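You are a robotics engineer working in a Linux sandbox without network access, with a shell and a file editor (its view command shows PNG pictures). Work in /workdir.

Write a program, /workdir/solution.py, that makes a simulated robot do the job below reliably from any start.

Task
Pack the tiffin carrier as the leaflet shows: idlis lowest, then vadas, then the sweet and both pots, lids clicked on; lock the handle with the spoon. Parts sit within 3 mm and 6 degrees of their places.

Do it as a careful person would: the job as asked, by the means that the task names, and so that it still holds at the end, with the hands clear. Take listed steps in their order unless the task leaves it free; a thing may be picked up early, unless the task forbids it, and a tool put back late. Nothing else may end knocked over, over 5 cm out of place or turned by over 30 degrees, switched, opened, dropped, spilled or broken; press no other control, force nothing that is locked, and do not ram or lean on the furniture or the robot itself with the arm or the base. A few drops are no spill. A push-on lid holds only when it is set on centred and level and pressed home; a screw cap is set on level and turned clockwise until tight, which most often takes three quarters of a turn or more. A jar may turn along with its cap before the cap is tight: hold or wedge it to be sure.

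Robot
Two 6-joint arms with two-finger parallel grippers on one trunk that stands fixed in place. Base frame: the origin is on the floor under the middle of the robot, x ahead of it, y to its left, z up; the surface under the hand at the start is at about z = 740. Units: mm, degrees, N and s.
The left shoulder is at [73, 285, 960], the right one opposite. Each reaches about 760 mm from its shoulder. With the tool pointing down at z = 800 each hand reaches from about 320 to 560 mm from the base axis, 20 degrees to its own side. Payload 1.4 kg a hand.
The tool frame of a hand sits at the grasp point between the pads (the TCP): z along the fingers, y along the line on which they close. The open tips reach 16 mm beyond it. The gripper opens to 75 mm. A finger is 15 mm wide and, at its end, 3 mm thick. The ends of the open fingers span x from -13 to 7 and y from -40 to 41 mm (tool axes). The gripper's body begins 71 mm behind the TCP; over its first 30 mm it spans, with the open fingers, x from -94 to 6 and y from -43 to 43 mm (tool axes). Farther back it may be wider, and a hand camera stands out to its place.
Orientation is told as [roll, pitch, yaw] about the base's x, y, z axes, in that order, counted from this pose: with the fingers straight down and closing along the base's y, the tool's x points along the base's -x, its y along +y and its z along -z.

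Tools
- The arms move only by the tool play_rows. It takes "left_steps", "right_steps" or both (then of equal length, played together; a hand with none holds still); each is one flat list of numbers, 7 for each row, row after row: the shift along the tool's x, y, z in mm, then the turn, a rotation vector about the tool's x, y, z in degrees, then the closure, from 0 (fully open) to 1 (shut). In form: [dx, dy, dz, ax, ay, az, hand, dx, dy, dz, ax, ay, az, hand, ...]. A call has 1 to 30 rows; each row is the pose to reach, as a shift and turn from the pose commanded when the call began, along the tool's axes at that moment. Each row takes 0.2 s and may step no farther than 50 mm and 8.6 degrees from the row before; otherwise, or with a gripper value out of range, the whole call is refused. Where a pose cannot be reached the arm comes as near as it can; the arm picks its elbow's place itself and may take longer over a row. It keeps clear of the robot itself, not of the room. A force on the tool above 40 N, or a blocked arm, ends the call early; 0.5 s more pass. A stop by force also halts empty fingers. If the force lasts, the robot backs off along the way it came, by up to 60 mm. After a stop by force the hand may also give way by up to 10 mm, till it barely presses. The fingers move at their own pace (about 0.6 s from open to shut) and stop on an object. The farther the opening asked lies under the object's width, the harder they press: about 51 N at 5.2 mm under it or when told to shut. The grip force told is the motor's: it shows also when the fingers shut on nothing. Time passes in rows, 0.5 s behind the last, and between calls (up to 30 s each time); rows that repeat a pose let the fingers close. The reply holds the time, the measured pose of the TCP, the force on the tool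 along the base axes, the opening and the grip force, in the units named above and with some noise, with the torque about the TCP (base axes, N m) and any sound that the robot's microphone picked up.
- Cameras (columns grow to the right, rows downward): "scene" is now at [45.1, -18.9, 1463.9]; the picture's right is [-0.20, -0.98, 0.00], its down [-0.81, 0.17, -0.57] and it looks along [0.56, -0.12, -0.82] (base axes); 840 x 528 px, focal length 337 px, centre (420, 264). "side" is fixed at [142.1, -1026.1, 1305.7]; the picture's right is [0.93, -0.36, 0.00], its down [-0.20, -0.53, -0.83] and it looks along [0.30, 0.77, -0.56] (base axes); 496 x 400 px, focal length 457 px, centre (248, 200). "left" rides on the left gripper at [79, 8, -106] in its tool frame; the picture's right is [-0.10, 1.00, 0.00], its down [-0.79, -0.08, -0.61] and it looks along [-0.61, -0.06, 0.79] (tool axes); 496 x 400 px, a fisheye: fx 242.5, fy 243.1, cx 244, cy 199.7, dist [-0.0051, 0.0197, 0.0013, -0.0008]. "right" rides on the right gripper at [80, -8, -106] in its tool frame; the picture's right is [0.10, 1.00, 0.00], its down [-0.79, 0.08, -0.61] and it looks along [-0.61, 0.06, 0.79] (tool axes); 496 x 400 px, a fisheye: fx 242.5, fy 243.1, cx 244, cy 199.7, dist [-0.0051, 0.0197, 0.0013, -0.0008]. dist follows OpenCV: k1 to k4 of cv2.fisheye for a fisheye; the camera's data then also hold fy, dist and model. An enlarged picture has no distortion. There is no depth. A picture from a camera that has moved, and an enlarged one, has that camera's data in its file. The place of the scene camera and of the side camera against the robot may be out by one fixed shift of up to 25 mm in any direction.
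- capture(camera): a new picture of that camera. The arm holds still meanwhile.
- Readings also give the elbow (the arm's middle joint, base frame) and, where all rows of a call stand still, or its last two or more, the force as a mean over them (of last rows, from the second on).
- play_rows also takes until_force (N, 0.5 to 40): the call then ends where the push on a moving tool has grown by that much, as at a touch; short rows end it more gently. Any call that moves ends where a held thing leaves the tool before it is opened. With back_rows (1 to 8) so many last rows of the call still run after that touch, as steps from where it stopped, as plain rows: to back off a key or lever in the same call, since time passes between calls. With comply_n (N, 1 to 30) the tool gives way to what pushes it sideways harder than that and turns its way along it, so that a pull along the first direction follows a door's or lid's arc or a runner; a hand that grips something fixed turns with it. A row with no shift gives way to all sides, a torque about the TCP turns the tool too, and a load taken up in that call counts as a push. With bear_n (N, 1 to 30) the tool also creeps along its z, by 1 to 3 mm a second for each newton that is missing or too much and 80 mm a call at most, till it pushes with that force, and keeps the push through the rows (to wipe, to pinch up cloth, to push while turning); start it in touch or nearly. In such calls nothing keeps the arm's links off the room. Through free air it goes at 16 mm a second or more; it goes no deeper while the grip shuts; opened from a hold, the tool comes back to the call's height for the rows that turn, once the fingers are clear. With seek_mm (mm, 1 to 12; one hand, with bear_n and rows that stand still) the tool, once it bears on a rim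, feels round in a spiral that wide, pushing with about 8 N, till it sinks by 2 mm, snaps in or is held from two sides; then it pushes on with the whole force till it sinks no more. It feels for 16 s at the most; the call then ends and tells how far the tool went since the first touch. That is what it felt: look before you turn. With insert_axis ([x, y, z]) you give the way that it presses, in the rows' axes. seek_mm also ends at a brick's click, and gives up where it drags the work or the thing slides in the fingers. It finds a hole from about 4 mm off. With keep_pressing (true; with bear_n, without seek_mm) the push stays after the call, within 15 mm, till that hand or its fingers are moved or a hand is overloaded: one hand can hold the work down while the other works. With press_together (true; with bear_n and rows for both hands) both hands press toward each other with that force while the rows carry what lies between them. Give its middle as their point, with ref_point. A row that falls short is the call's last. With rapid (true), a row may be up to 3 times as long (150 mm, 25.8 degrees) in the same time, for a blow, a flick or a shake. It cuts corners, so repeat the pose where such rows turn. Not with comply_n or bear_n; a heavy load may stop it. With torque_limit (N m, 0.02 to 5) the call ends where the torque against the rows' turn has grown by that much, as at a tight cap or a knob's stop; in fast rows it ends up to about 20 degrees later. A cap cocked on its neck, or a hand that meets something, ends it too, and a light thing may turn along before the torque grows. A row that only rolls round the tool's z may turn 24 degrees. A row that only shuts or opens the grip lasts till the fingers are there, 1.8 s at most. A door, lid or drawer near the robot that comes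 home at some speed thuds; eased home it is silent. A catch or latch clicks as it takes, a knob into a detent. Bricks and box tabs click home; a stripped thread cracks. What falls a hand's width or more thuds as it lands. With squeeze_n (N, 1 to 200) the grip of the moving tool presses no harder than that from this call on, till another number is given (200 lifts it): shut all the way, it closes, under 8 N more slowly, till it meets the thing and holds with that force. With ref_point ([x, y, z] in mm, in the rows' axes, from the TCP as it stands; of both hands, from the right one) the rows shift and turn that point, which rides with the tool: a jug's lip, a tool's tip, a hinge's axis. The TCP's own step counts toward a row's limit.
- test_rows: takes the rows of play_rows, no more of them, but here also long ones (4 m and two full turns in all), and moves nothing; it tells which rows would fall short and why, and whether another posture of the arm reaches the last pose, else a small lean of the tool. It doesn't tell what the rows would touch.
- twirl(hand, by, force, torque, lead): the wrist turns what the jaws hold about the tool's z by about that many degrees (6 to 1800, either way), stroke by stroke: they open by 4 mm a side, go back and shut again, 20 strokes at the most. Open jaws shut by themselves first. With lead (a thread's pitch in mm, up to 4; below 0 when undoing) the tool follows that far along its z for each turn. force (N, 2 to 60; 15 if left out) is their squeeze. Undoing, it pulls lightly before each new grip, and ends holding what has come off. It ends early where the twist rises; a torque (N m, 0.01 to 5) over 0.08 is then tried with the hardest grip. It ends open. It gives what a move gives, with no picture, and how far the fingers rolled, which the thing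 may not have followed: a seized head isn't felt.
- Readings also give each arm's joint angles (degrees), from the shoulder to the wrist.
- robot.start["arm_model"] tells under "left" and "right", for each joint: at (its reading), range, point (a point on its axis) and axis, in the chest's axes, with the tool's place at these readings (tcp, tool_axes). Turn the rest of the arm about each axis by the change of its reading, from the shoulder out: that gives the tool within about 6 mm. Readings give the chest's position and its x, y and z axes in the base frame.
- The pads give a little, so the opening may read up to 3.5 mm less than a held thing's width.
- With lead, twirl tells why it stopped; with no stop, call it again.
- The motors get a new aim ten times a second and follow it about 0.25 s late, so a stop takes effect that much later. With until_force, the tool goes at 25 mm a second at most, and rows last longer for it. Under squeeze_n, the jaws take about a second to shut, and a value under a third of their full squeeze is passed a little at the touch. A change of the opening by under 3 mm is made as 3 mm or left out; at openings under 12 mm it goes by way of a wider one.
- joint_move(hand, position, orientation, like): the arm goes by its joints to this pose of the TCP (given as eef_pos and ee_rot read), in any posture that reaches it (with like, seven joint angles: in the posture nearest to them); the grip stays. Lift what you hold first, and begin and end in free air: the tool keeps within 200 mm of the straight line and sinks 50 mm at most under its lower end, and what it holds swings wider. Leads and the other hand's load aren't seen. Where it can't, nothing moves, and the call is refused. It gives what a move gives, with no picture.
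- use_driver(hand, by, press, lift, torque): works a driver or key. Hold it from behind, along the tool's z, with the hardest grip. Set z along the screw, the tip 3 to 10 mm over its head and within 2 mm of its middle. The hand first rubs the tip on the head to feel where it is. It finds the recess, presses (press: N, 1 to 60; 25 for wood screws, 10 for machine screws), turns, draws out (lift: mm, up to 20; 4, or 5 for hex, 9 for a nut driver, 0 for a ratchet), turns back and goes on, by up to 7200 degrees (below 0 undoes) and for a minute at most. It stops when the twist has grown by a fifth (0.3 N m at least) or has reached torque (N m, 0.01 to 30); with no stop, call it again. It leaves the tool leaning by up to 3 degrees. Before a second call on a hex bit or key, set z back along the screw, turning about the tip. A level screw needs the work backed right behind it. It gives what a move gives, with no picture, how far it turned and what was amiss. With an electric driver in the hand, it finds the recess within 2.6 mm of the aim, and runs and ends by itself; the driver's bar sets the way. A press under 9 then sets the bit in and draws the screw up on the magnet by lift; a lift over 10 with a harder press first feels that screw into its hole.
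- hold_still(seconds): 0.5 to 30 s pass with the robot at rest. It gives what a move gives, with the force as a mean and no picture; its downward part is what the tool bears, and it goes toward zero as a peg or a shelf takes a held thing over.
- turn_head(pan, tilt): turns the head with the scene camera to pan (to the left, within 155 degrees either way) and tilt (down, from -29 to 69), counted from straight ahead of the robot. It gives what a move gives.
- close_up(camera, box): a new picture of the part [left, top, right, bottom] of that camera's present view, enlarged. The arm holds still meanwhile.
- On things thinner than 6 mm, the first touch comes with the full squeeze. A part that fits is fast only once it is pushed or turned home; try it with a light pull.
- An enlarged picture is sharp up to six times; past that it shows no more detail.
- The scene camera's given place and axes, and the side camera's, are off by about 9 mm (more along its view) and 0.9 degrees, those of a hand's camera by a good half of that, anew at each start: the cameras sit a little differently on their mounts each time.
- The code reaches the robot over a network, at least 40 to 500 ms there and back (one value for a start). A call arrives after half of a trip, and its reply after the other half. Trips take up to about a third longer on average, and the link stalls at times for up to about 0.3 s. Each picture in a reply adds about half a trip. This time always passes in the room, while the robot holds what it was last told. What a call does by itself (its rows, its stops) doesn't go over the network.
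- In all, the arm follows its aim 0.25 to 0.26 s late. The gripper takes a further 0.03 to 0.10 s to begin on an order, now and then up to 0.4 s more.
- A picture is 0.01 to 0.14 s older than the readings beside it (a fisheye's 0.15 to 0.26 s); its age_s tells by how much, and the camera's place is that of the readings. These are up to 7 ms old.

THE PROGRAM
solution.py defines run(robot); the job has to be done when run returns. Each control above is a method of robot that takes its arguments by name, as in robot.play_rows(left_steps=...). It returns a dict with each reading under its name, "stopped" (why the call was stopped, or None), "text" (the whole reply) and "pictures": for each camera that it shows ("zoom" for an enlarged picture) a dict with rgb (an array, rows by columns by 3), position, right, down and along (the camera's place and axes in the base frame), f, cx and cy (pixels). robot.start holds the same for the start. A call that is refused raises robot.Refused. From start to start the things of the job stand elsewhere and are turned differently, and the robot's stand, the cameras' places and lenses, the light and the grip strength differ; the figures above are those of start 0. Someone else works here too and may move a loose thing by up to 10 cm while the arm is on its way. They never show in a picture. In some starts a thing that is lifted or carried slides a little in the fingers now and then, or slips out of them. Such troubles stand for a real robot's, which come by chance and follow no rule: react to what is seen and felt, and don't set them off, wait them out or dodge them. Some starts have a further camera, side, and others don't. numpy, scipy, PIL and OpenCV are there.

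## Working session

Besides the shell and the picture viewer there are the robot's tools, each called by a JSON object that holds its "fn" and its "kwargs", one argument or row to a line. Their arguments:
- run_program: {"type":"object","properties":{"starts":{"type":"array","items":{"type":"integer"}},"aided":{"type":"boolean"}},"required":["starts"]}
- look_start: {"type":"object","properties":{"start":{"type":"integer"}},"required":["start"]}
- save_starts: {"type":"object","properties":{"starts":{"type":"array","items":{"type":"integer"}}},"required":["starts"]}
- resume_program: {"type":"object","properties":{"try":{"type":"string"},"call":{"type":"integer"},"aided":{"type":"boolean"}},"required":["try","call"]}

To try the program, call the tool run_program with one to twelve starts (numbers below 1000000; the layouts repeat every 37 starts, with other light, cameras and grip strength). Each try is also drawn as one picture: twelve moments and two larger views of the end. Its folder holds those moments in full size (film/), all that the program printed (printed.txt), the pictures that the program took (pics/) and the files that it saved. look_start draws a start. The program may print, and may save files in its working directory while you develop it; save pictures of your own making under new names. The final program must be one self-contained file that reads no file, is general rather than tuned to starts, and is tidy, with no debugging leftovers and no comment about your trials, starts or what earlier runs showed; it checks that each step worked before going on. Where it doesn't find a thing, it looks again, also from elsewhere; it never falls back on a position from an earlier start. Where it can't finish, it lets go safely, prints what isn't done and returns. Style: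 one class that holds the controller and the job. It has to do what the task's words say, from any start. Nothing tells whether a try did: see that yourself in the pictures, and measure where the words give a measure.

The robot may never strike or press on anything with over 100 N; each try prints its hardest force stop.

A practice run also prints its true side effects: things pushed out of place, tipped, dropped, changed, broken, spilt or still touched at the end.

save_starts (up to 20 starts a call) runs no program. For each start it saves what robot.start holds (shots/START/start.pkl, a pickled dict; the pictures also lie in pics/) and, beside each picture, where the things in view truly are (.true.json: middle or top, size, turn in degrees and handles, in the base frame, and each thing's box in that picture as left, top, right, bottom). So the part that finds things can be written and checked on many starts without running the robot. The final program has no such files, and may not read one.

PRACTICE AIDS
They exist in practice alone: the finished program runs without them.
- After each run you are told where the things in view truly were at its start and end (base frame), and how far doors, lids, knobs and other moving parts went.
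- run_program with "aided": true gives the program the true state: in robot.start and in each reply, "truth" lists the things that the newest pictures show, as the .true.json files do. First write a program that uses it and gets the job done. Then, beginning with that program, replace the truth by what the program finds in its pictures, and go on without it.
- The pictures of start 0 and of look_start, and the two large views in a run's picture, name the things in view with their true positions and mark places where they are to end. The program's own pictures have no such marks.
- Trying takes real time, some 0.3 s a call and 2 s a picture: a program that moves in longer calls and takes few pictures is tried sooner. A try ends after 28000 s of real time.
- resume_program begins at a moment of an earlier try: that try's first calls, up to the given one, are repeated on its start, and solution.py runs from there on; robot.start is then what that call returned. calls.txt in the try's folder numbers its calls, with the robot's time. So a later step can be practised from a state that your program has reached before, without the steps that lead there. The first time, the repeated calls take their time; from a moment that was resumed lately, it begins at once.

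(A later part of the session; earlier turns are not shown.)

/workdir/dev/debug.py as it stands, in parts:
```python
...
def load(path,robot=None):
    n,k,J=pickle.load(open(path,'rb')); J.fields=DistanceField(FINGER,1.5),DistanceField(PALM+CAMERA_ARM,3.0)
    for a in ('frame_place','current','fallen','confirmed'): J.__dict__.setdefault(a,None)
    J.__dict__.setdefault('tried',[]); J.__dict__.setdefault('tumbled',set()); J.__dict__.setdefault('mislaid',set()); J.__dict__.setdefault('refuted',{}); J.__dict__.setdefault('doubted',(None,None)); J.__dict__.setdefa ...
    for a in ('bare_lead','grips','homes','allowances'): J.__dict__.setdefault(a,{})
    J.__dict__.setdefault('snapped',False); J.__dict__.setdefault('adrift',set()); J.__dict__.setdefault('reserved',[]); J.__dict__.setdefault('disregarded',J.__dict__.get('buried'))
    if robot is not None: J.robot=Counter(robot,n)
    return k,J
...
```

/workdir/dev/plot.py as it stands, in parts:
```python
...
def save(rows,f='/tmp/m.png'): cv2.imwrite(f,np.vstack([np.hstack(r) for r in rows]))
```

{"fn": "run_program", "kwargs": {
  "starts": [22,20,21,23],
  "aided": true
}}

```text
start 22: the program ran to its end; ended at 408 s after 190 calls; force stops 0; side effects: none; picture: runs/044_start22/film.png
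truly, at the start (base frame, mm): tiffin frame middle [445.0, -203.0, 833.0], turned -174.0 degrees; tiffin tin middle [555.0, -60.0, 766.0], turned 0.0 degrees; tiffin tin middle [491.0, -450.0, 766.0], turned -28.0 degrees; tiffin tin middle [505.0, 175.0, 766.0], turned -166.0 degrees; idli middle [336.0, 230.0, 755.0], turned -93.0 degrees; vada middle [258.0, 234.0, 754.0], turned -93.0 degrees; idli middle [332.0, 152.0, 755.0], turned -93.0 degrees; vada middle [254.0, 156.0, 754.0], turned -93.0 degrees; idli middle [328.0, 74.0, 755.0], turned -93.0 degrees; vada middle [250.0, 78.0, 754.0], turned -93.0 degrees; chutney pot middle [218.0, -247.0, 755.0], turned 14.0 degrees; chutney pot middle [571.0, -208.0, 755.0], turned -84.0 degrees; laddoo sweet middle [432.0, -83.0, 758.0], turned 163.0 degrees; tiffin lid middle [481.0, -675.0, 752.0], turned 34.0 degrees; carrying handle middle [332.0, -596.0, 765.0], turned 63.0 degrees; tiffin spoon middle [230.0, -561.0, 754.0], turned -83.0 degrees
truly, at the end (base frame, mm): tiffin frame middle [445.0, -203.0, 833.0], turned -174.0 degrees; tiffin tin middle [555.0, -60.0, 766.0], turned 0.0 degrees; tiffin tin middle [491.0, -450.0, 766.0], turned -28.0 degrees; tiffin tin middle [505.0, 175.0, 766.0], turned -166.0 degrees; idli middle [336.0, 230.0, 755.0], turned -93.0 degrees; vada middle [258.0, 234.0, 754.0], turned -93.0 degrees; idli middle [332.0, 152.0, 755.0], turned -93.0 degrees; vada middle [254.0, 156.0, 754.0], turned -93.0 degrees; idli middle [328.0, 74.0, 755.0], turned -93.0 degrees; vada middle [250.0, 78.0, 754.0], turned -93.0 degrees; chutney pot middle [218.0, -247.0, 755.0], turned 14.0 degrees; chutney pot middle [571.0, -208.0, 755.0], turned -84.0 degrees; laddoo sweet middle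 [432.0, -83.0, 758.0], turned 163.0 degrees; tiffin lid middle [481.0, -675.0, 752.0], turned 34.0 degrees; carrying handle middle [332.0, -596.0, 765.0], turned 63.0 degrees; tiffin spoon middle [330.0, -338.0, 742.0], turned 77.0 degrees

start 20: the program ran to its end; ended at 316 s after 157 calls; force stops 0; side effects: none; picture: runs/044_start20/film.png
truly, at the start (base frame, mm): tiffin frame middle [661.0, -105.0, 833.0], turned -83.0 degrees; tiffin tin middle [660.0, 94.0, 766.0], turned 94.0 degrees; tiffin tin middle [665.0, -290.0, 766.0], turned -157.0 degrees; tiffin tin middle [741.0, 329.0, 766.0], turned -85.0 degrees; idli middle [469.0, 314.0, 755.0], turned -82.0 degrees; vada middle [392.0, 303.0, 754.0], turned -82.0 degrees; idli middle [480.0, 237.0, 755.0], turned -82.0 degrees; vada middle [403.0, 226.0, 754.0], turned -82.0 degrees; idli middle [491.0, 160.0, 755.0], turned -82.0 degrees; vada middle [414.0, 149.0, 754.0], turned -82.0 degrees; chutney pot middle [540.0, -148.0, 755.0], turned -29.0 degrees; chutney pot middle [385.0, -560.0, 755.0], turned 38.0 degrees; laddoo sweet middle [497.0, -34.0, 758.0], turned 98.0 degrees; tiffin lid middle [666.0, -523.0, 752.0], turned 26.0 degrees; carrying handle middle [514.0, -424.0, 765.0], turned -125.0 degrees; tiffin spoon middle [405.0, -373.0, 754.0], turned -90.0 degrees
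truly, at the end (base frame, mm): tiffin frame middle [661.0, -105.0, 833.0], turned -83.0 degrees; tiffin tin middle [660.0, 94.0, 766.0], turned 94.0 degrees; tiffin tin middle [665.0, -290.0, 766.0], turned -157.0 degrees; tiffin tin middle [741.0, 329.0, 766.0], turned -85.0 degrees; idli middle [469.0, 314.0, 755.0], turned -82.0 degrees; vada middle [392.0, 303.0, 754.0], turned -82.0 degrees; idli middle [480.0, 237.0, 755.0], turned -82.0 degrees; vada middle [403.0, 226.0, 754.0], turned -82.0 degrees; idli middle [491.0, 160.0, 755.0], turned -82.0 degrees; vada middle [414.0, 149.0, 754.0], turned -82.0 degrees; chutney pot middle [540.0, -148.0, 755.0], turned -29.0 degrees; chutney pot middle [385.0, -560.0, 755.0], turned 38.0 degrees; laddoo sweet middle [497.0, -34.0, 758.0], turned 98.0 degrees; tiffin lid middle [666.0, -523.0, 752.0], turned 26.0 degrees; carrying handle middle [514.0, -424.0, 765.0], turned -125.0 degrees; tiffin spoon middle [405.0, -373.0, 754.0], turned -90.0 degrees

start 21: the program ran to its end; ended at 172 s after 96 calls; force stops 0; side effects: none; picture: runs/044_start21/film.png
truly, at the start (base frame, mm): tiffin frame middle [549.0, -268.0, 833.0], turned -158.0 degrees; tiffin tin middle [555.0, -21.0, 766.0], turned 143.0 degrees; tiffin tin middle [368.0, -196.0, 766.0], turned -20.0 degrees; tiffin tin middle [628.0, 203.0, 766.0], turned -8.0 degrees; idli middle [355.0, 190.0, 755.0], turned -100.0 degrees; vada middle [278.0, 204.0, 754.0], turned -100.0 degrees; idli middle [341.0, 113.0, 755.0], turned -100.0 degrees; vada middle [265.0, 127.0, 754.0], turned -100.0 degrees; idli middle [327.0, 36.0, 755.0], turned -100.0 degrees; vada middle [251.0, 50.0, 754.0], turned -100.0 degrees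; chutney pot middle [239.0, -232.0, 755.0], turned 113.0 degrees; chutney pot middle [567.0, -446.0, 755.0], turned -135.0 degrees; laddoo sweet middle [225.0, -119.0, 758.0], turned -20.0 degrees; tiffin lid middle [582.0, -574.0, 752.0], turned 106.0 degrees; carrying handle middle [339.0, -405.0, 765.0], turned 97.0 degrees; tiffin spoon middle [297.0, -592.0, 754.0], turned -94.0 degrees
truly, at the end (base frame, mm): tiffin frame middle [549.0, -268.0, 833.0], turned -158.0 degrees; tiffin tin middle [555.0, -21.0, 766.0], turned 143.0 degrees; tiffin tin middle [368.0, -196.0, 766.0], turned -20.0 degrees; tiffin tin middle [628.0, 203.0, 766.0], turned -8.0 degrees; idli middle [355.0, 190.0, 755.0], turned -100.0 degrees; vada middle [278.0, 204.0, 754.0], turned -100.0 degrees; idli middle [341.0, 113.0, 755.0], turned -100.0 degrees; vada middle [265.0, 127.0, 754.0], turned -100.0 degrees; idli middle [327.0, 36.0, 755.0], turned -100.0 degrees; vada middle [251.0, 50.0, 754.0], turned -100.0 degrees; chutney pot middle [239.0, -232.0, 755.0], turned 113.0 degrees; chutney pot middle [567.0, -446.0, 755.0], turned -135.0 degrees; laddoo sweet middle [225.0, -119.0, 758.0], turned -20.0 degrees; tiffin lid middle [582.0, -574.0, 752.0], turned 106.0 degrees; carrying handle middle [339.0, -405.0, 765.0], turned 97.0 degrees; tiffin spoon middle [297.0, -592.0, 754.0], turned -94.0 degrees

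start 23: the program ran to its end; ended at 416 s after 197 calls; force stops 0; side effects: none; picture: runs/044_start23/film.png
truly, at the start (base frame, mm): tiffin frame middle [658.0, -101.0, 833.0], turned -124.0 degrees; tiffin tin middle [629.0, 74.0, 766.0], turned -10.0 degrees; tiffin tin middle [631.0, -268.0, 766.0], turned 0.0 degrees; tiffin tin middle [743.0, 280.0, 766.0], turned 82.0 degrees; idli middle [475.0, 276.0, 755.0], turned -93.0 degrees; vada middle [397.0, 280.0, 754.0], turned -93.0 degrees; idli middle [471.0, 198.0, 755.0], turned -93.0 degrees; vada middle [393.0, 203.0, 754.0], turned -93.0 degrees; idli middle [467.0, 121.0, 755.0], turned -93.0 degrees; vada middle [389.0, 125.0, 754.0], turned -93.0 degrees; chutney pot middle [363.0, -259.0, 755.0], turned 2.0 degrees; chutney pot middle [544.0, -558.0, 755.0], turned 34.0 degrees; laddoo sweet middle [420.0, -181.0, 758.0], turned 161.0 degrees; tiffin lid middle [761.0, -511.0, 752.0], turned -179.0 degrees; carrying handle middle [499.0, -416.0, 765.0], turned 120.0 degrees; tiffin spoon middle [357.0, -460.0, 754.0], turned -88.0 degrees
truly, at the end (base frame, mm): tiffin frame middle [658.0, -101.0, 833.0], turned -124.0 degrees; tiffin tin middle [629.0, 74.0, 766.0], turned -10.0 degrees; tiffin tin middle [631.0, -268.0, 766.0], turned 0.0 degrees; tiffin tin middle [743.0, 280.0, 766.0], turned 82.0 degrees; idli middle [475.0, 276.0, 755.0], turned -93.0 degrees; vada middle [397.0, 280.0, 754.0], turned -93.0 degrees; idli middle [471.0, 198.0, 755.0], turned -93.0 degrees; vada middle [393.0, 203.0, 754.0], turned -93.0 degrees; idli middle [467.0, 121.0, 755.0], turned -93.0 degrees; vada middle [389.0, 125.0, 754.0], turned -93.0 degrees; chutney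 pot middle [363.0, -259.0, 755.0], turned 2.0 degrees; chutney pot middle [544.0, -558.0, 755.0], turned 34.0 degrees; laddoo sweet middle [420.0, -181.0, 758.0], turned 161.0 degrees; tiffin lid middle [761.0, -511.0, 752.0], turned -179.0 degrees; carrying handle middle [499.0, -416.0, 765.0], turned 120.0 degrees; tiffin spoon middle [444.0, -634.0, 742.0], turned -136.0 degrees
```

```bash
cd /workdir; for s in 20 21 23 22; do echo == $s; sed -n '/^END/,$p' runs/044_start$s/log.txt | grep "VIEW\|TURNED\|TROUBLE\|over\|TAKE\|STOPP\|Error\|squeeze_n': 2\|TRUTH" | uniq | cut -c1-130 | head -40; done; python - <<'E'
import glob,pickle
from PIL import Image,ImageDraw
import numpy as np
fs=[sorted(glob.glob(f'/workdir/runs/044_start{s}/face*.pkl')) for s in (20,21,23,22)]
M=Image.new('RGB',(200*6,200*4))
for r,row in enumerate(fs):
    for c,f in enumerate(row[:6]):
        k,l,T=pickle.load(open(f,'rb')); im=Image.fromarray(l['rgb']).resize((200,200),Image.LANCZOS); ImageDraw.Draw(im).text((3,3),f[-22:],fill=(255,255,0)); M.paste(im,(200*c,200*r))
M.save('/tmp/m.png')
E
```

```text
== 20
   VIEW 1 cap says down: False
   TRUTH [([405.0, -373.0, 754.0], -90.0, 0)]
   #63 NOTE over -42 94.00 [440.00 -200.00 740.00] 90.00
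  #63 TAKE cap1 right tilt 44 side 0 room 11/0 at [435 -193 740]
      #71 gap right 0 {'squeeze_n': 2} -> 47.2 F 5.8
   TURNED cap 0 [439.5 -211.3 740.0] 73.76728940010071
   VIEW 2 cap says down: True
   TRUTH [([405.0, -373.0, 754.0], -90.0, 0)]
   #89 NOTE over -42 94.00 [440.00 -220.00 740.00] 120.00
  #89 TAKE cap1 right tilt 44 side 0 room 11/0 at [439 -211 740]
      #96 gap right 0 {'squeeze_n': 2} -> 47.9 F 5.7
   TURNED cap 1 [443.9 -231.8 740.0] 85.44205856323242
   VIEW 3 cap says down: False
   TRUTH [([405.0, -373.0, 754.0], -90.0, 0)]
   #113 NOTE over -42 94.00 [440.00 -220.00 740.00] 120.00
  #113 TAKE cap1 right tilt 44 side 0 room 11/0 at [444 -232 740]
      #121 gap right 0 {'squeeze_n': 2} -> 47.6 F 5.6
   TROUBLE lost the cap @ <module>/run/debug_run/extra/turn_up/find_again
   TROUBLE lost the cap
== 21
   VIEW 1 cap says down: False
   TRUTH [([297.0, -592.0, 754.0], -94.0, 0)]
   #63 NOTE over -42 94.00 [480.00 -400.00 740.00] -120.00
  #63 TAKE cap0 right tilt 44 side 0 room 10/0 at [487 -404 740]
      #70 gap right 0 {'squeeze_n': 2} -> 47.6 F 6.2
   TROUBLE no place for the left camera to look from @ run/debug_run/extra/turn_up/find_again/viewpoint
   TROUBLE lost the cap @ <module>/run/debug_run/extra/turn_up/find_again
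   TROUBLE lost the cap
== 23
   VIEW 1 cap says down: False
   TRUTH [([357.0, -460.0, 754.0], -88.0, 0)]
   #62 NOTE over -42 94.00 [520.00 -180.00 740.00] 120.00
  #62 TAKE cap1 right tilt 44 side 0 room 11/0 at [477 -305 740]
      #71 gap right 0 {'squeeze_n': 2} -> 48.1 F 6.4
   TURNED cap 0 [524.2 -186.9 740.0] 65.05216336250305
   VIEW 2 cap says down: True
   TRUTH [([357.0, -460.0, 754.0], -88.0, 0)]
   #88 NOTE over -42 94.00 [520.00 -180.00 740.00] 120.00
  #88 TAKE cap1 right tilt 44 side 0 room 11/0 at [524 -187 740]
      #95 gap right 0 {'squeeze_n': 2} -> 47.9 F 6.0
   TURNED cap 1 [524.8 -193.1 740.0] 73.49060273170471
   VIEW 3 cap says down: False
   TRUTH [([357.0, -460.0, 754.0], -88.0, 0)]
   TURNED cap 2 [524.7 -193.1 740.0] 13.974887371063232
  #112 TAKE spoon0 right tilt 0 side 0 room 7/39 at [351 -462 751]
   TRUTH [([448.0, -558.0, 742.0], -90.0, 1)]
   VIEW 4 spoon says down: False
   TRUTH [([448.0, -558.0, 742.0], -90.0, 1)]
   #132 NOTE over -79 79.00 [420.00 -600.00 740.00] 60.00
  #132 TAKE spoon0 right tilt 22 side 0 room 10/0 at [441 -561 740]
   #147 STOPPED play_rows: stopped in row 20 (right hand): the held thing left the tool; the commanded pose is now the measured on
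   TURNED spoon 0 [386.6 -587.9 740.0] 118.1370222568512
   VIEW 5 spoon says down: True
   TRUTH [([393.0, -593.0, 743.0], -97.0, 180)]
   #164 NOTE over -79 79.00 [420.00 -600.00 740.00] 60.00
  #164 TAKE spoon0 right tilt 22 side 0 room 12/0 at [387 -588 740]
   #179 STOPPED play_rows: stopped in row 20 (right hand): the held thing left the tool; the commanded pose is now the measured on
   TURNED spoon 1 [438.8 -633.7 740.0] 124.16983604431152
   VIEW 6 spoon says down: False
   TRUTH [([444.0, -634.0, 742.0], -136.0, 1)]
   TURNED spoon 2 [439.1 -633.8 740.0] 14.46444845199585
== 22
   VIEW 1 cap says down: False
   TRUTH [([230.0, -561.0, 754.0], -83.0, 0)]
   #64 NOTE over -42 94.00 [340.00 -420.00 740.00] 60.00
  #64 TAKE cap0 right tilt 44 side 0 room 11/0 at [333 -416 740]
      #72 gap right 0 {'squeeze_n': 2} -> 47.9 F 5.4
   TURNED cap 0 [338.4 -424.2 740.0] 79.78176212310791
   VIEW 2 cap says down: True
   TRUTH [([230.0, -561.0, 754.0], -83.0, 0)]
   #90 NOTE over -42 94.00 [340.00 -420.00 740.00] 60.00
  #90 TAKE cap0 right tilt 44 side 0 room 11/0 at [337 -424 740]
   TURNED cap 1 [381.1 -382.0 740.0] 32.22556209564209
   VIEW 3 cap says down: True
   TRUTH [([230.0, -561.0, 754.0], -83.0, 0)]
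   TURNED cap 2 [380.3 -382.0 740.1] 10.74389123916626
  #101 TAKE spoon0 right tilt 0 side 0 room 7/31 at [229 -564 751]
   TRUTH [([299.0, -415.0, 742.0], -89.0, 1)]
   VIEW 4 spoon says down: False
   TRUTH [([299.0, -415.0, 742.0], -89.0, 1)]
   #122 NOTE over -79 79.00 [300.00 -360.00 740.00] -120.00
  #122 TAKE spoon0 right tilt 22 side 0 room 10/0 at [301 -420 740]
   #137 STOPPED play_rows: stopped in row 20 (right hand): the held thing left the tool; the commanded pose is now the measured on
   TURNED spoon 0 [316.6 -329.0 740.0] 114.29758143424988
   VIEW 5 spoon says down: True
   TRUTH [([314.0, -327.0, 743.0], 60.0, 180)]
   #155 NOTE over -79 79.00 [300.00 -340.00 740.00] -120.00
  #155 TAKE spoon0 right tilt 22 side 0 room 12/0 at [317 -329 740]
   #171 STOPPED play_rows: stopped in row 19 (right hand): the held thing left the tool; the commanded pose is now the measured on
   TURNED spoon 1 [335.1 -341.6 740.0] 136.87250685691833
   VIEW 6 spoon says down: False
   TRUTH [([330.0, -338.0, 742.0], 77.0, 1)]
   TURNED spoon 2 [335.4 -341.6 740.0] 17.447128295898438
```

View /tmp/m.png

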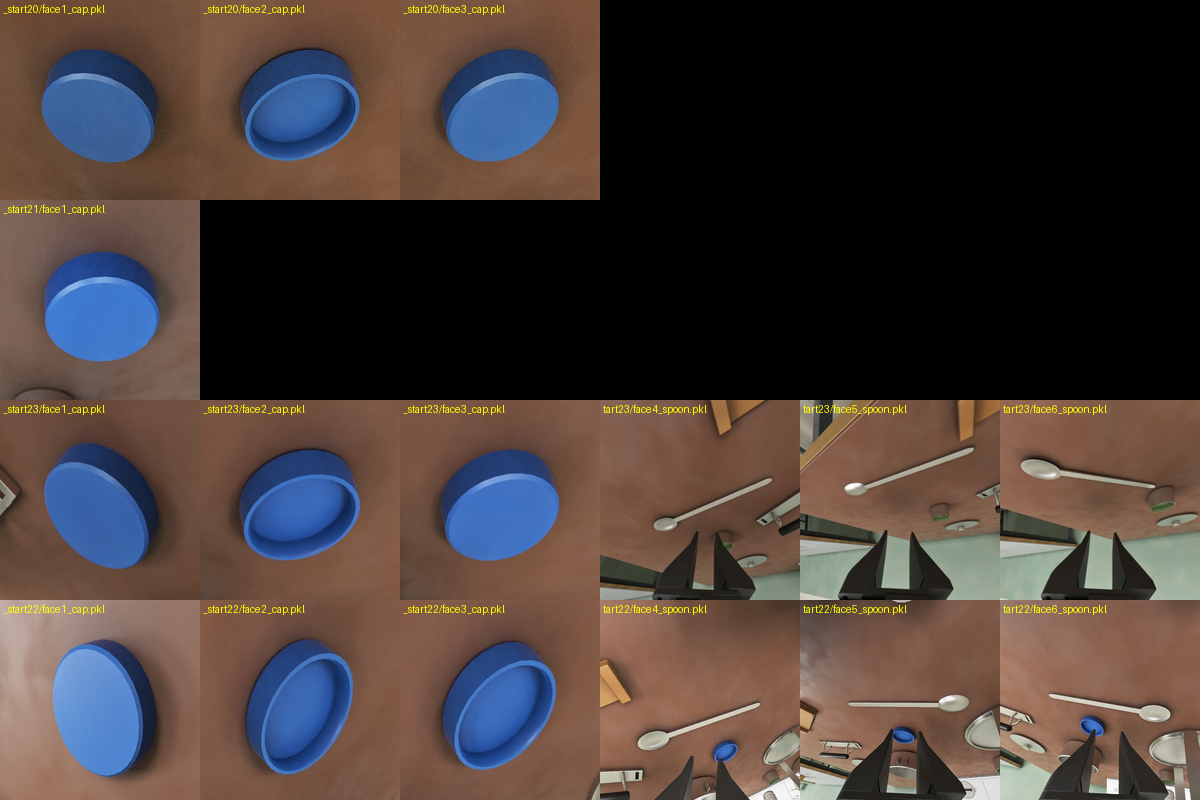

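```bash
cd /workdir && cat src/e_survey.py; grep -A14 "#121 gap" runs/044_start20/log.txt | cut -c1-140; grep "sighting cap" runs/044_start21/log.txt | tail -12 | cut -c1-120; ls runs/044_start21/pics | tail -64 | grep png | tr '\n' ' '
```

```text
# ---------------------------------------------------------------- finding things on the table

TABLE_COLOUR = np.array([128.0, 84.0, 64.0])
PALETTE = (("table", (128, 84, 64)), ("table", (84, 58, 44)), ("steel", (205, 208, 195)), ("steel", (140, 142, 126)),
           ("steel", (165, 150, 130)), ("black", (36, 35, 32)), ("black", (58, 58, 54)), ("blue", (52, 106, 190)),
           ("green", (62, 128, 58)), ("chutney", (78, 104, 46)), ("orange", (236, 160, 52)), ("orange", (205, 132, 36)),
           ("fried", (160, 92, 40)), ("fried", (178, 120, 66)))
ALIKE = {"green": ("green", "chutney"), "chutney": ("green", "chutney")}


def hues(rgb):
    """Colours as hue first and brightness second."""
    return np.log(np.asarray(rgb, np.float32) + 6) @ np.float32([[1, 0, 0], [-1, -1, 0.4], [0, 1, 0]])


class PlanView:
    """A picture of the table, sorted into colours and redrawn from straight above."""
    CELL, LOW, HIGH = 3.0, np.array([150.0, -900.0]), np.array([1050.0, 560.0])

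    def __init__(self, lens, camera):
        self.lens, self.camera = lens, camera
        self.cells = np.stack(np.meshgrid(*map(np.arange, self.LOW, self.HIGH, [self.CELL] * 2), indexing="ij"), -1)
        middle = (np.abs(self.cells - [520, -150]) < [180, 420]).all(-1)
        seen = self.redrawn(lens["image"], 0)[middle]
        wood = seen[:, 0] > 1.15 * seen[:, 1]
        table = np.median(seen[wood] if wood.sum() > 500 else seen, axis=0)
        colours = hues(lens["image"] * (TABLE_COLOUR / np.maximum(table, 1)))
        self.nearest = np.linalg.norm(colours[:, :, None] - hues([rgb for _, rgb in PALETTE]), axis=3).argmin(2)
        labels, _ = ndimage.label(ndimage.binary_opening(self.layer("table", 0) > 0.5, iterations=2))
        top = np.argwhere(labels == np.bincount(labels[middle], minlength=2)[1:].argmax() + 1)[:, ::-1]
        self.top = np.zeros(middle.shape, np.uint8)
        if len(top):
            cv2.fillConvexPoly(self.top, cv2.convexHull(top.astype(np.int32)), 1)

    def redrawn(self, image, height):
        points = np.c_[self.cells.reshape(-1, 2), np.full(self.cells[..., 0].size, TABLE + height)]
        pixels = project(self.lens, moved(inverse(self.camera), points)).reshape(self.cells.shape)
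        return cv2.remap(image, (pixels - 0.5).astype(np.float32), None, cv2.INTER_LINEAR)

    def layer(self, colour, height):
        wanted = np.array([name in ALIKE.get(colour, (colour,)) for name, _ in PALETTE], np.float32)
        return self.redrawn(wanted[self.nearest], height)

    def space(self, things, edge=True):
        """A function that tells how far points lie from these things and from the table's edge."""
        free = self.top.copy() if edge else np.ones_like(self.top)
        for thing in things:
            corners = (moved(thing.pose, thing.shape.footprint)[:, :2] - self.LOW)[:, ::-1] / self.CELL
            cv2.fillConvexPoly(free, corners.round().astype(np.int32), 0)
        distance = np.minimum(cv2.distanceTransform(free, cv2.DIST_L2, 5), 300) * self.CELL
        return lambda points: ndimage.map_coordinates(
            distance, ((np.atleast_2d(points)[:, :2] - self.LOW) / self.CELL).T, order=1)

    def stencil(self, mark, yaw):
        """Weights that count a colour inside a mark's patches and against it round them."""
        half = int(max(np.hypot(*patch[:, :2].T).max() for patch in mark.patches) / self.CELL) + 7
        inside, ignored = np.zeros((2,) + (2 * half + 1,) * 2, np.uint8)
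        for canvas, patches in ((inside, mark.patches), (ignored, mark.ignored)):
            for patch in patches:
                corners = (patch @ turn(2, yaw).T)[:, 1::-1] / self.CELL + half
                cv2.fillConvexPoly(canvas, (corners * 16).round().astype(np.int32), 1, shift=4)
        away = cv2.distanceTransform(1 - inside, cv2.DIST_L2, 3) * self.CELL
        ring = (away > 5) & (away < 16) & (ignored == 0)
        return (inside / inside.sum() - ring / ring.sum()).astype(np.float32)

    def candidates(self, mark, count):
        """The places where a mark fits best, as (score, pose on the table)."""
        layer = self.layer(mark.colour, mark.height)
        best, best_yaw = np.zeros_like(layer), np.zeros_like(layer)
        for yaw in mark.yaws:
            scores = cv2.filter2D(layer, -1, self.stencil(mark, yaw), borderType=cv2.BORDER_CONSTANT)
            best, best_yaw = np.maximum(best, scores), np.where(scores > best, yaw, best_yaw)
        best *= cv2.distanceTransform(np.pad(self.top, 1), cv2.DIST_L2, 3)[1:-1, 1:-1] * self.CELL > mark.inland
        peaks = np.argwhere((best == ndimage.maximum_filter(best, 13)) & (best > 0.25))
        found = []
        for cell in sorted(map(tuple, peaks), key=lambda cell: -best[cell]):
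            if len(found) < count and all(np.linalg.norm(self.cells[cell] - T[:2, 3]) > 35 for _, T in found):
                found.append((best[cell], pose(np.r_[self.cells[cell], TABLE], yaw=best_yaw[cell])))
        return found


def best_turn(lens, shape, T):
    """The turn about its own axis with which a shape at T (camera's axes) fits best, and the gain by it."""
    yaws = np.arange(0, shape.period, 3.0)
    scores = [glance(lens, shape, T @ pose(yaw=yaw)) for yaw in yaws]
    return wrap(yaws[np.argmax(scores)], shape.period), max(scores) - scores[0]


def recognise(lens, camera, shape, T):
    """Tries a shape at about this pose in an enlarged picture; returns how well it fits, and its pose."""
    for turned in (0.1, 4.0) if shape.spun else (9.0, 4.0) if shape.mark.guesses[1:] else (4.0,):
        fit = match(lens, shape, inverse(camera) @ T, np.diag(np.square([6, 6, 7, 0.6, 0.6, turned])), ())
        if fit is None:
            return 0.0, T
        T = T @ from_vector(fit.change)
        if turned < 1:
            T = T @ pose(yaw=best_turn(lens, shape, inverse(camera) @ T)[0])
    return fit.score - 0.01 * (fit.change[2] / 7) ** 2, T
      #121 gap right 0 {'squeeze_n': 2} -> 47.6 F 5.6
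      ~123 r cap1 ok1 sc 0.81 sh 1.00 su 0 ch [0.3 0.2 0.4 0.3 0.3 0.0] pr [1.7 0.8 1.0]
  #123 taken True in hand off [0.5 0.2 -0.5 0.1 0.4 -0.1]
      #126 travel right to [6 405 -164 114 -42 0] miss 2.2
      #127 reach right 8.7>1.0 in 1 off [0.5 -0.4 1.1] lead [0.1 0.1 0.4 -0.1 -0.1 0.0] F [0.5 1.1 0.2]
      #129 gap right 64 {} -> 64.4 F 0.0
      #132 travel right to [-85 255 50 0 16 0] miss 1.6
   #134 NOTE sighting cap False 0.92 0.9834308 [391.81 -26.48 742.09] 0.09
   #135 NOTE sighting cap False 0.21 0.64345616 [457.66 -234.18 739.04] 0.15
      ~134 s cap0 ok1 sc 0.92 sh 1.00 su 1 ch [1.0 0.0 0.0 0.0 -0.0 0.3] pr [8.0 8.0 0.8]
   #139 NOTE sighting cap False 0.91 0.98624784 [383.10 -22.42 746.53] 0.09
   #140 NOTE sighting cap False 0.19 0.6302165 [456.22 -233.51 736.67] 0.20
      ~139 s cap0 ok1 sc 0.92 sh 1.00 su 2 ch [-1.8 -0.2 4.9 -0.0 -0.2 0.0] pr [8.0 8.0 7.0]
   #144 NOTE sighting cap False 0.90 0.98668087 [399.86 -25.61 746.26] -0.18
   #145 NOTE sighting cap False 0.21 0.72207755 [474.46 -243.38 735.58] -0.12
   #24 NOTE sighting cap False 0.79 0.98928684 [234.28 -327.18 745.34] 0.00
   #25 NOTE sighting cap False 0.94 0.9747965 [491.78 -394.24 743.99] -0.00
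   #82 NOTE sighting cap False 0.77 0.97668177 [228.86 -337.35 743.86] 0.09
   #86 NOTE sighting cap False 0.79 0.9901075 [236.27 -332.09 744.96] -0.30
   #90 NOTE sighting cap False 0.81 0.9925534 [231.24 -324.42 745.72] 0.09
   #94 NOTE sighting cap False 0.11 0.6376648 [497.78 -388.48 734.34] 0.08
028_zoom.png 029_zoom.png 030_zoom.png 035_zoom.png 036_left.png 040_zoom.png 041_left.png 046_zoom.png 047_left.png 050_left.png 058_zoom.png 059_right.png 063_zoom.png 064_right.png 069_zoom.png 070_right.png 073_right.png 076_zoom.png 077_zoom.png 081_zoom.png 083_zoom.png 088_zoom.png 101_scene.png 102_zoom.png 104_scene.png 105_scene.png 106_zoom.png 108_scene.png 109_scene.png 110_zoom.png 114_right.png 115_zoom.png 
```

```bash
cd /workdir; ls src dev; wc -l src/*.py; grep -n "TOPPLED" src/*.py
```

```text
dev:
__pycache__
batch.py
build.py
cal0.py
core.py
core0.py
debug.py
dim.json
dim2.json
dumps.py
edit.py
exp009.py
fitfinger.py
fr1.py
fr2.py
fr3.py
fr4.py
fr5.py
fr6.py
fric.py
go.py
kin.py
kinfit.py
kinfit2.py
layout0.pkl
layout10.pkl
layout11.pkl
layout13.pkl
layout16.pkl
layout17.pkl
layout18.pkl
layout3.pkl
layout5.pkl
layout7.pkl
layout8.pkl
layout9.pkl
leaf.py
leaflet.png
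lg
mock.py
old_push.txt
ortho0.py
outl.py
over.py
plan.py
plot.py
poses.pkl
replay.py
see.py
shapes0.py
show.py
solids0.py
study.py
study2.py
study3.py
study4.py
study5.py
t_direct.py
t_direct2.py
t_fail.py
t_fric.py
t_fric2.py
t_grip.py
t_lad.py
t_match.py
t_plan.py
t_pot.py
t_push.py
t_reach.py
t_rec.py
t_spoon.py
t_tin.py
t_touch.py
t_trav.py
x1.py
x2.py
x3.py
x_drag.py
x_fall.py
x_flip.py
x_pull.py
x_shut.py
x_topple.py

src:
a_geometry.py
b_shapes.py
c_parts.py
d_match.py
e_survey.py
f_world.py
g_control.py
h_look.py
i_carry.py
j_job.py
   194 src/a_geometry.py
   142 src/b_shapes.py
   209 src/c_parts.py
   180 src/d_match.py
   100 src/e_survey.py
   124 src/f_world.py
   362 src/g_control.py
   290 src/h_look.py
   419 src/i_carry.py
   721 src/j_job.py
  2741 total
src/c_parts.py:197:TOPPLED = {
src/h_look.py:104:        toppled = [(kind, shape) for kind, shape in TOPPLED.items() if kind in kinds and kind in self.mislaid]
src/h_look.py:151:            thing.shape = found.shape if thing.kind in TOPPLED else thing.shape
```

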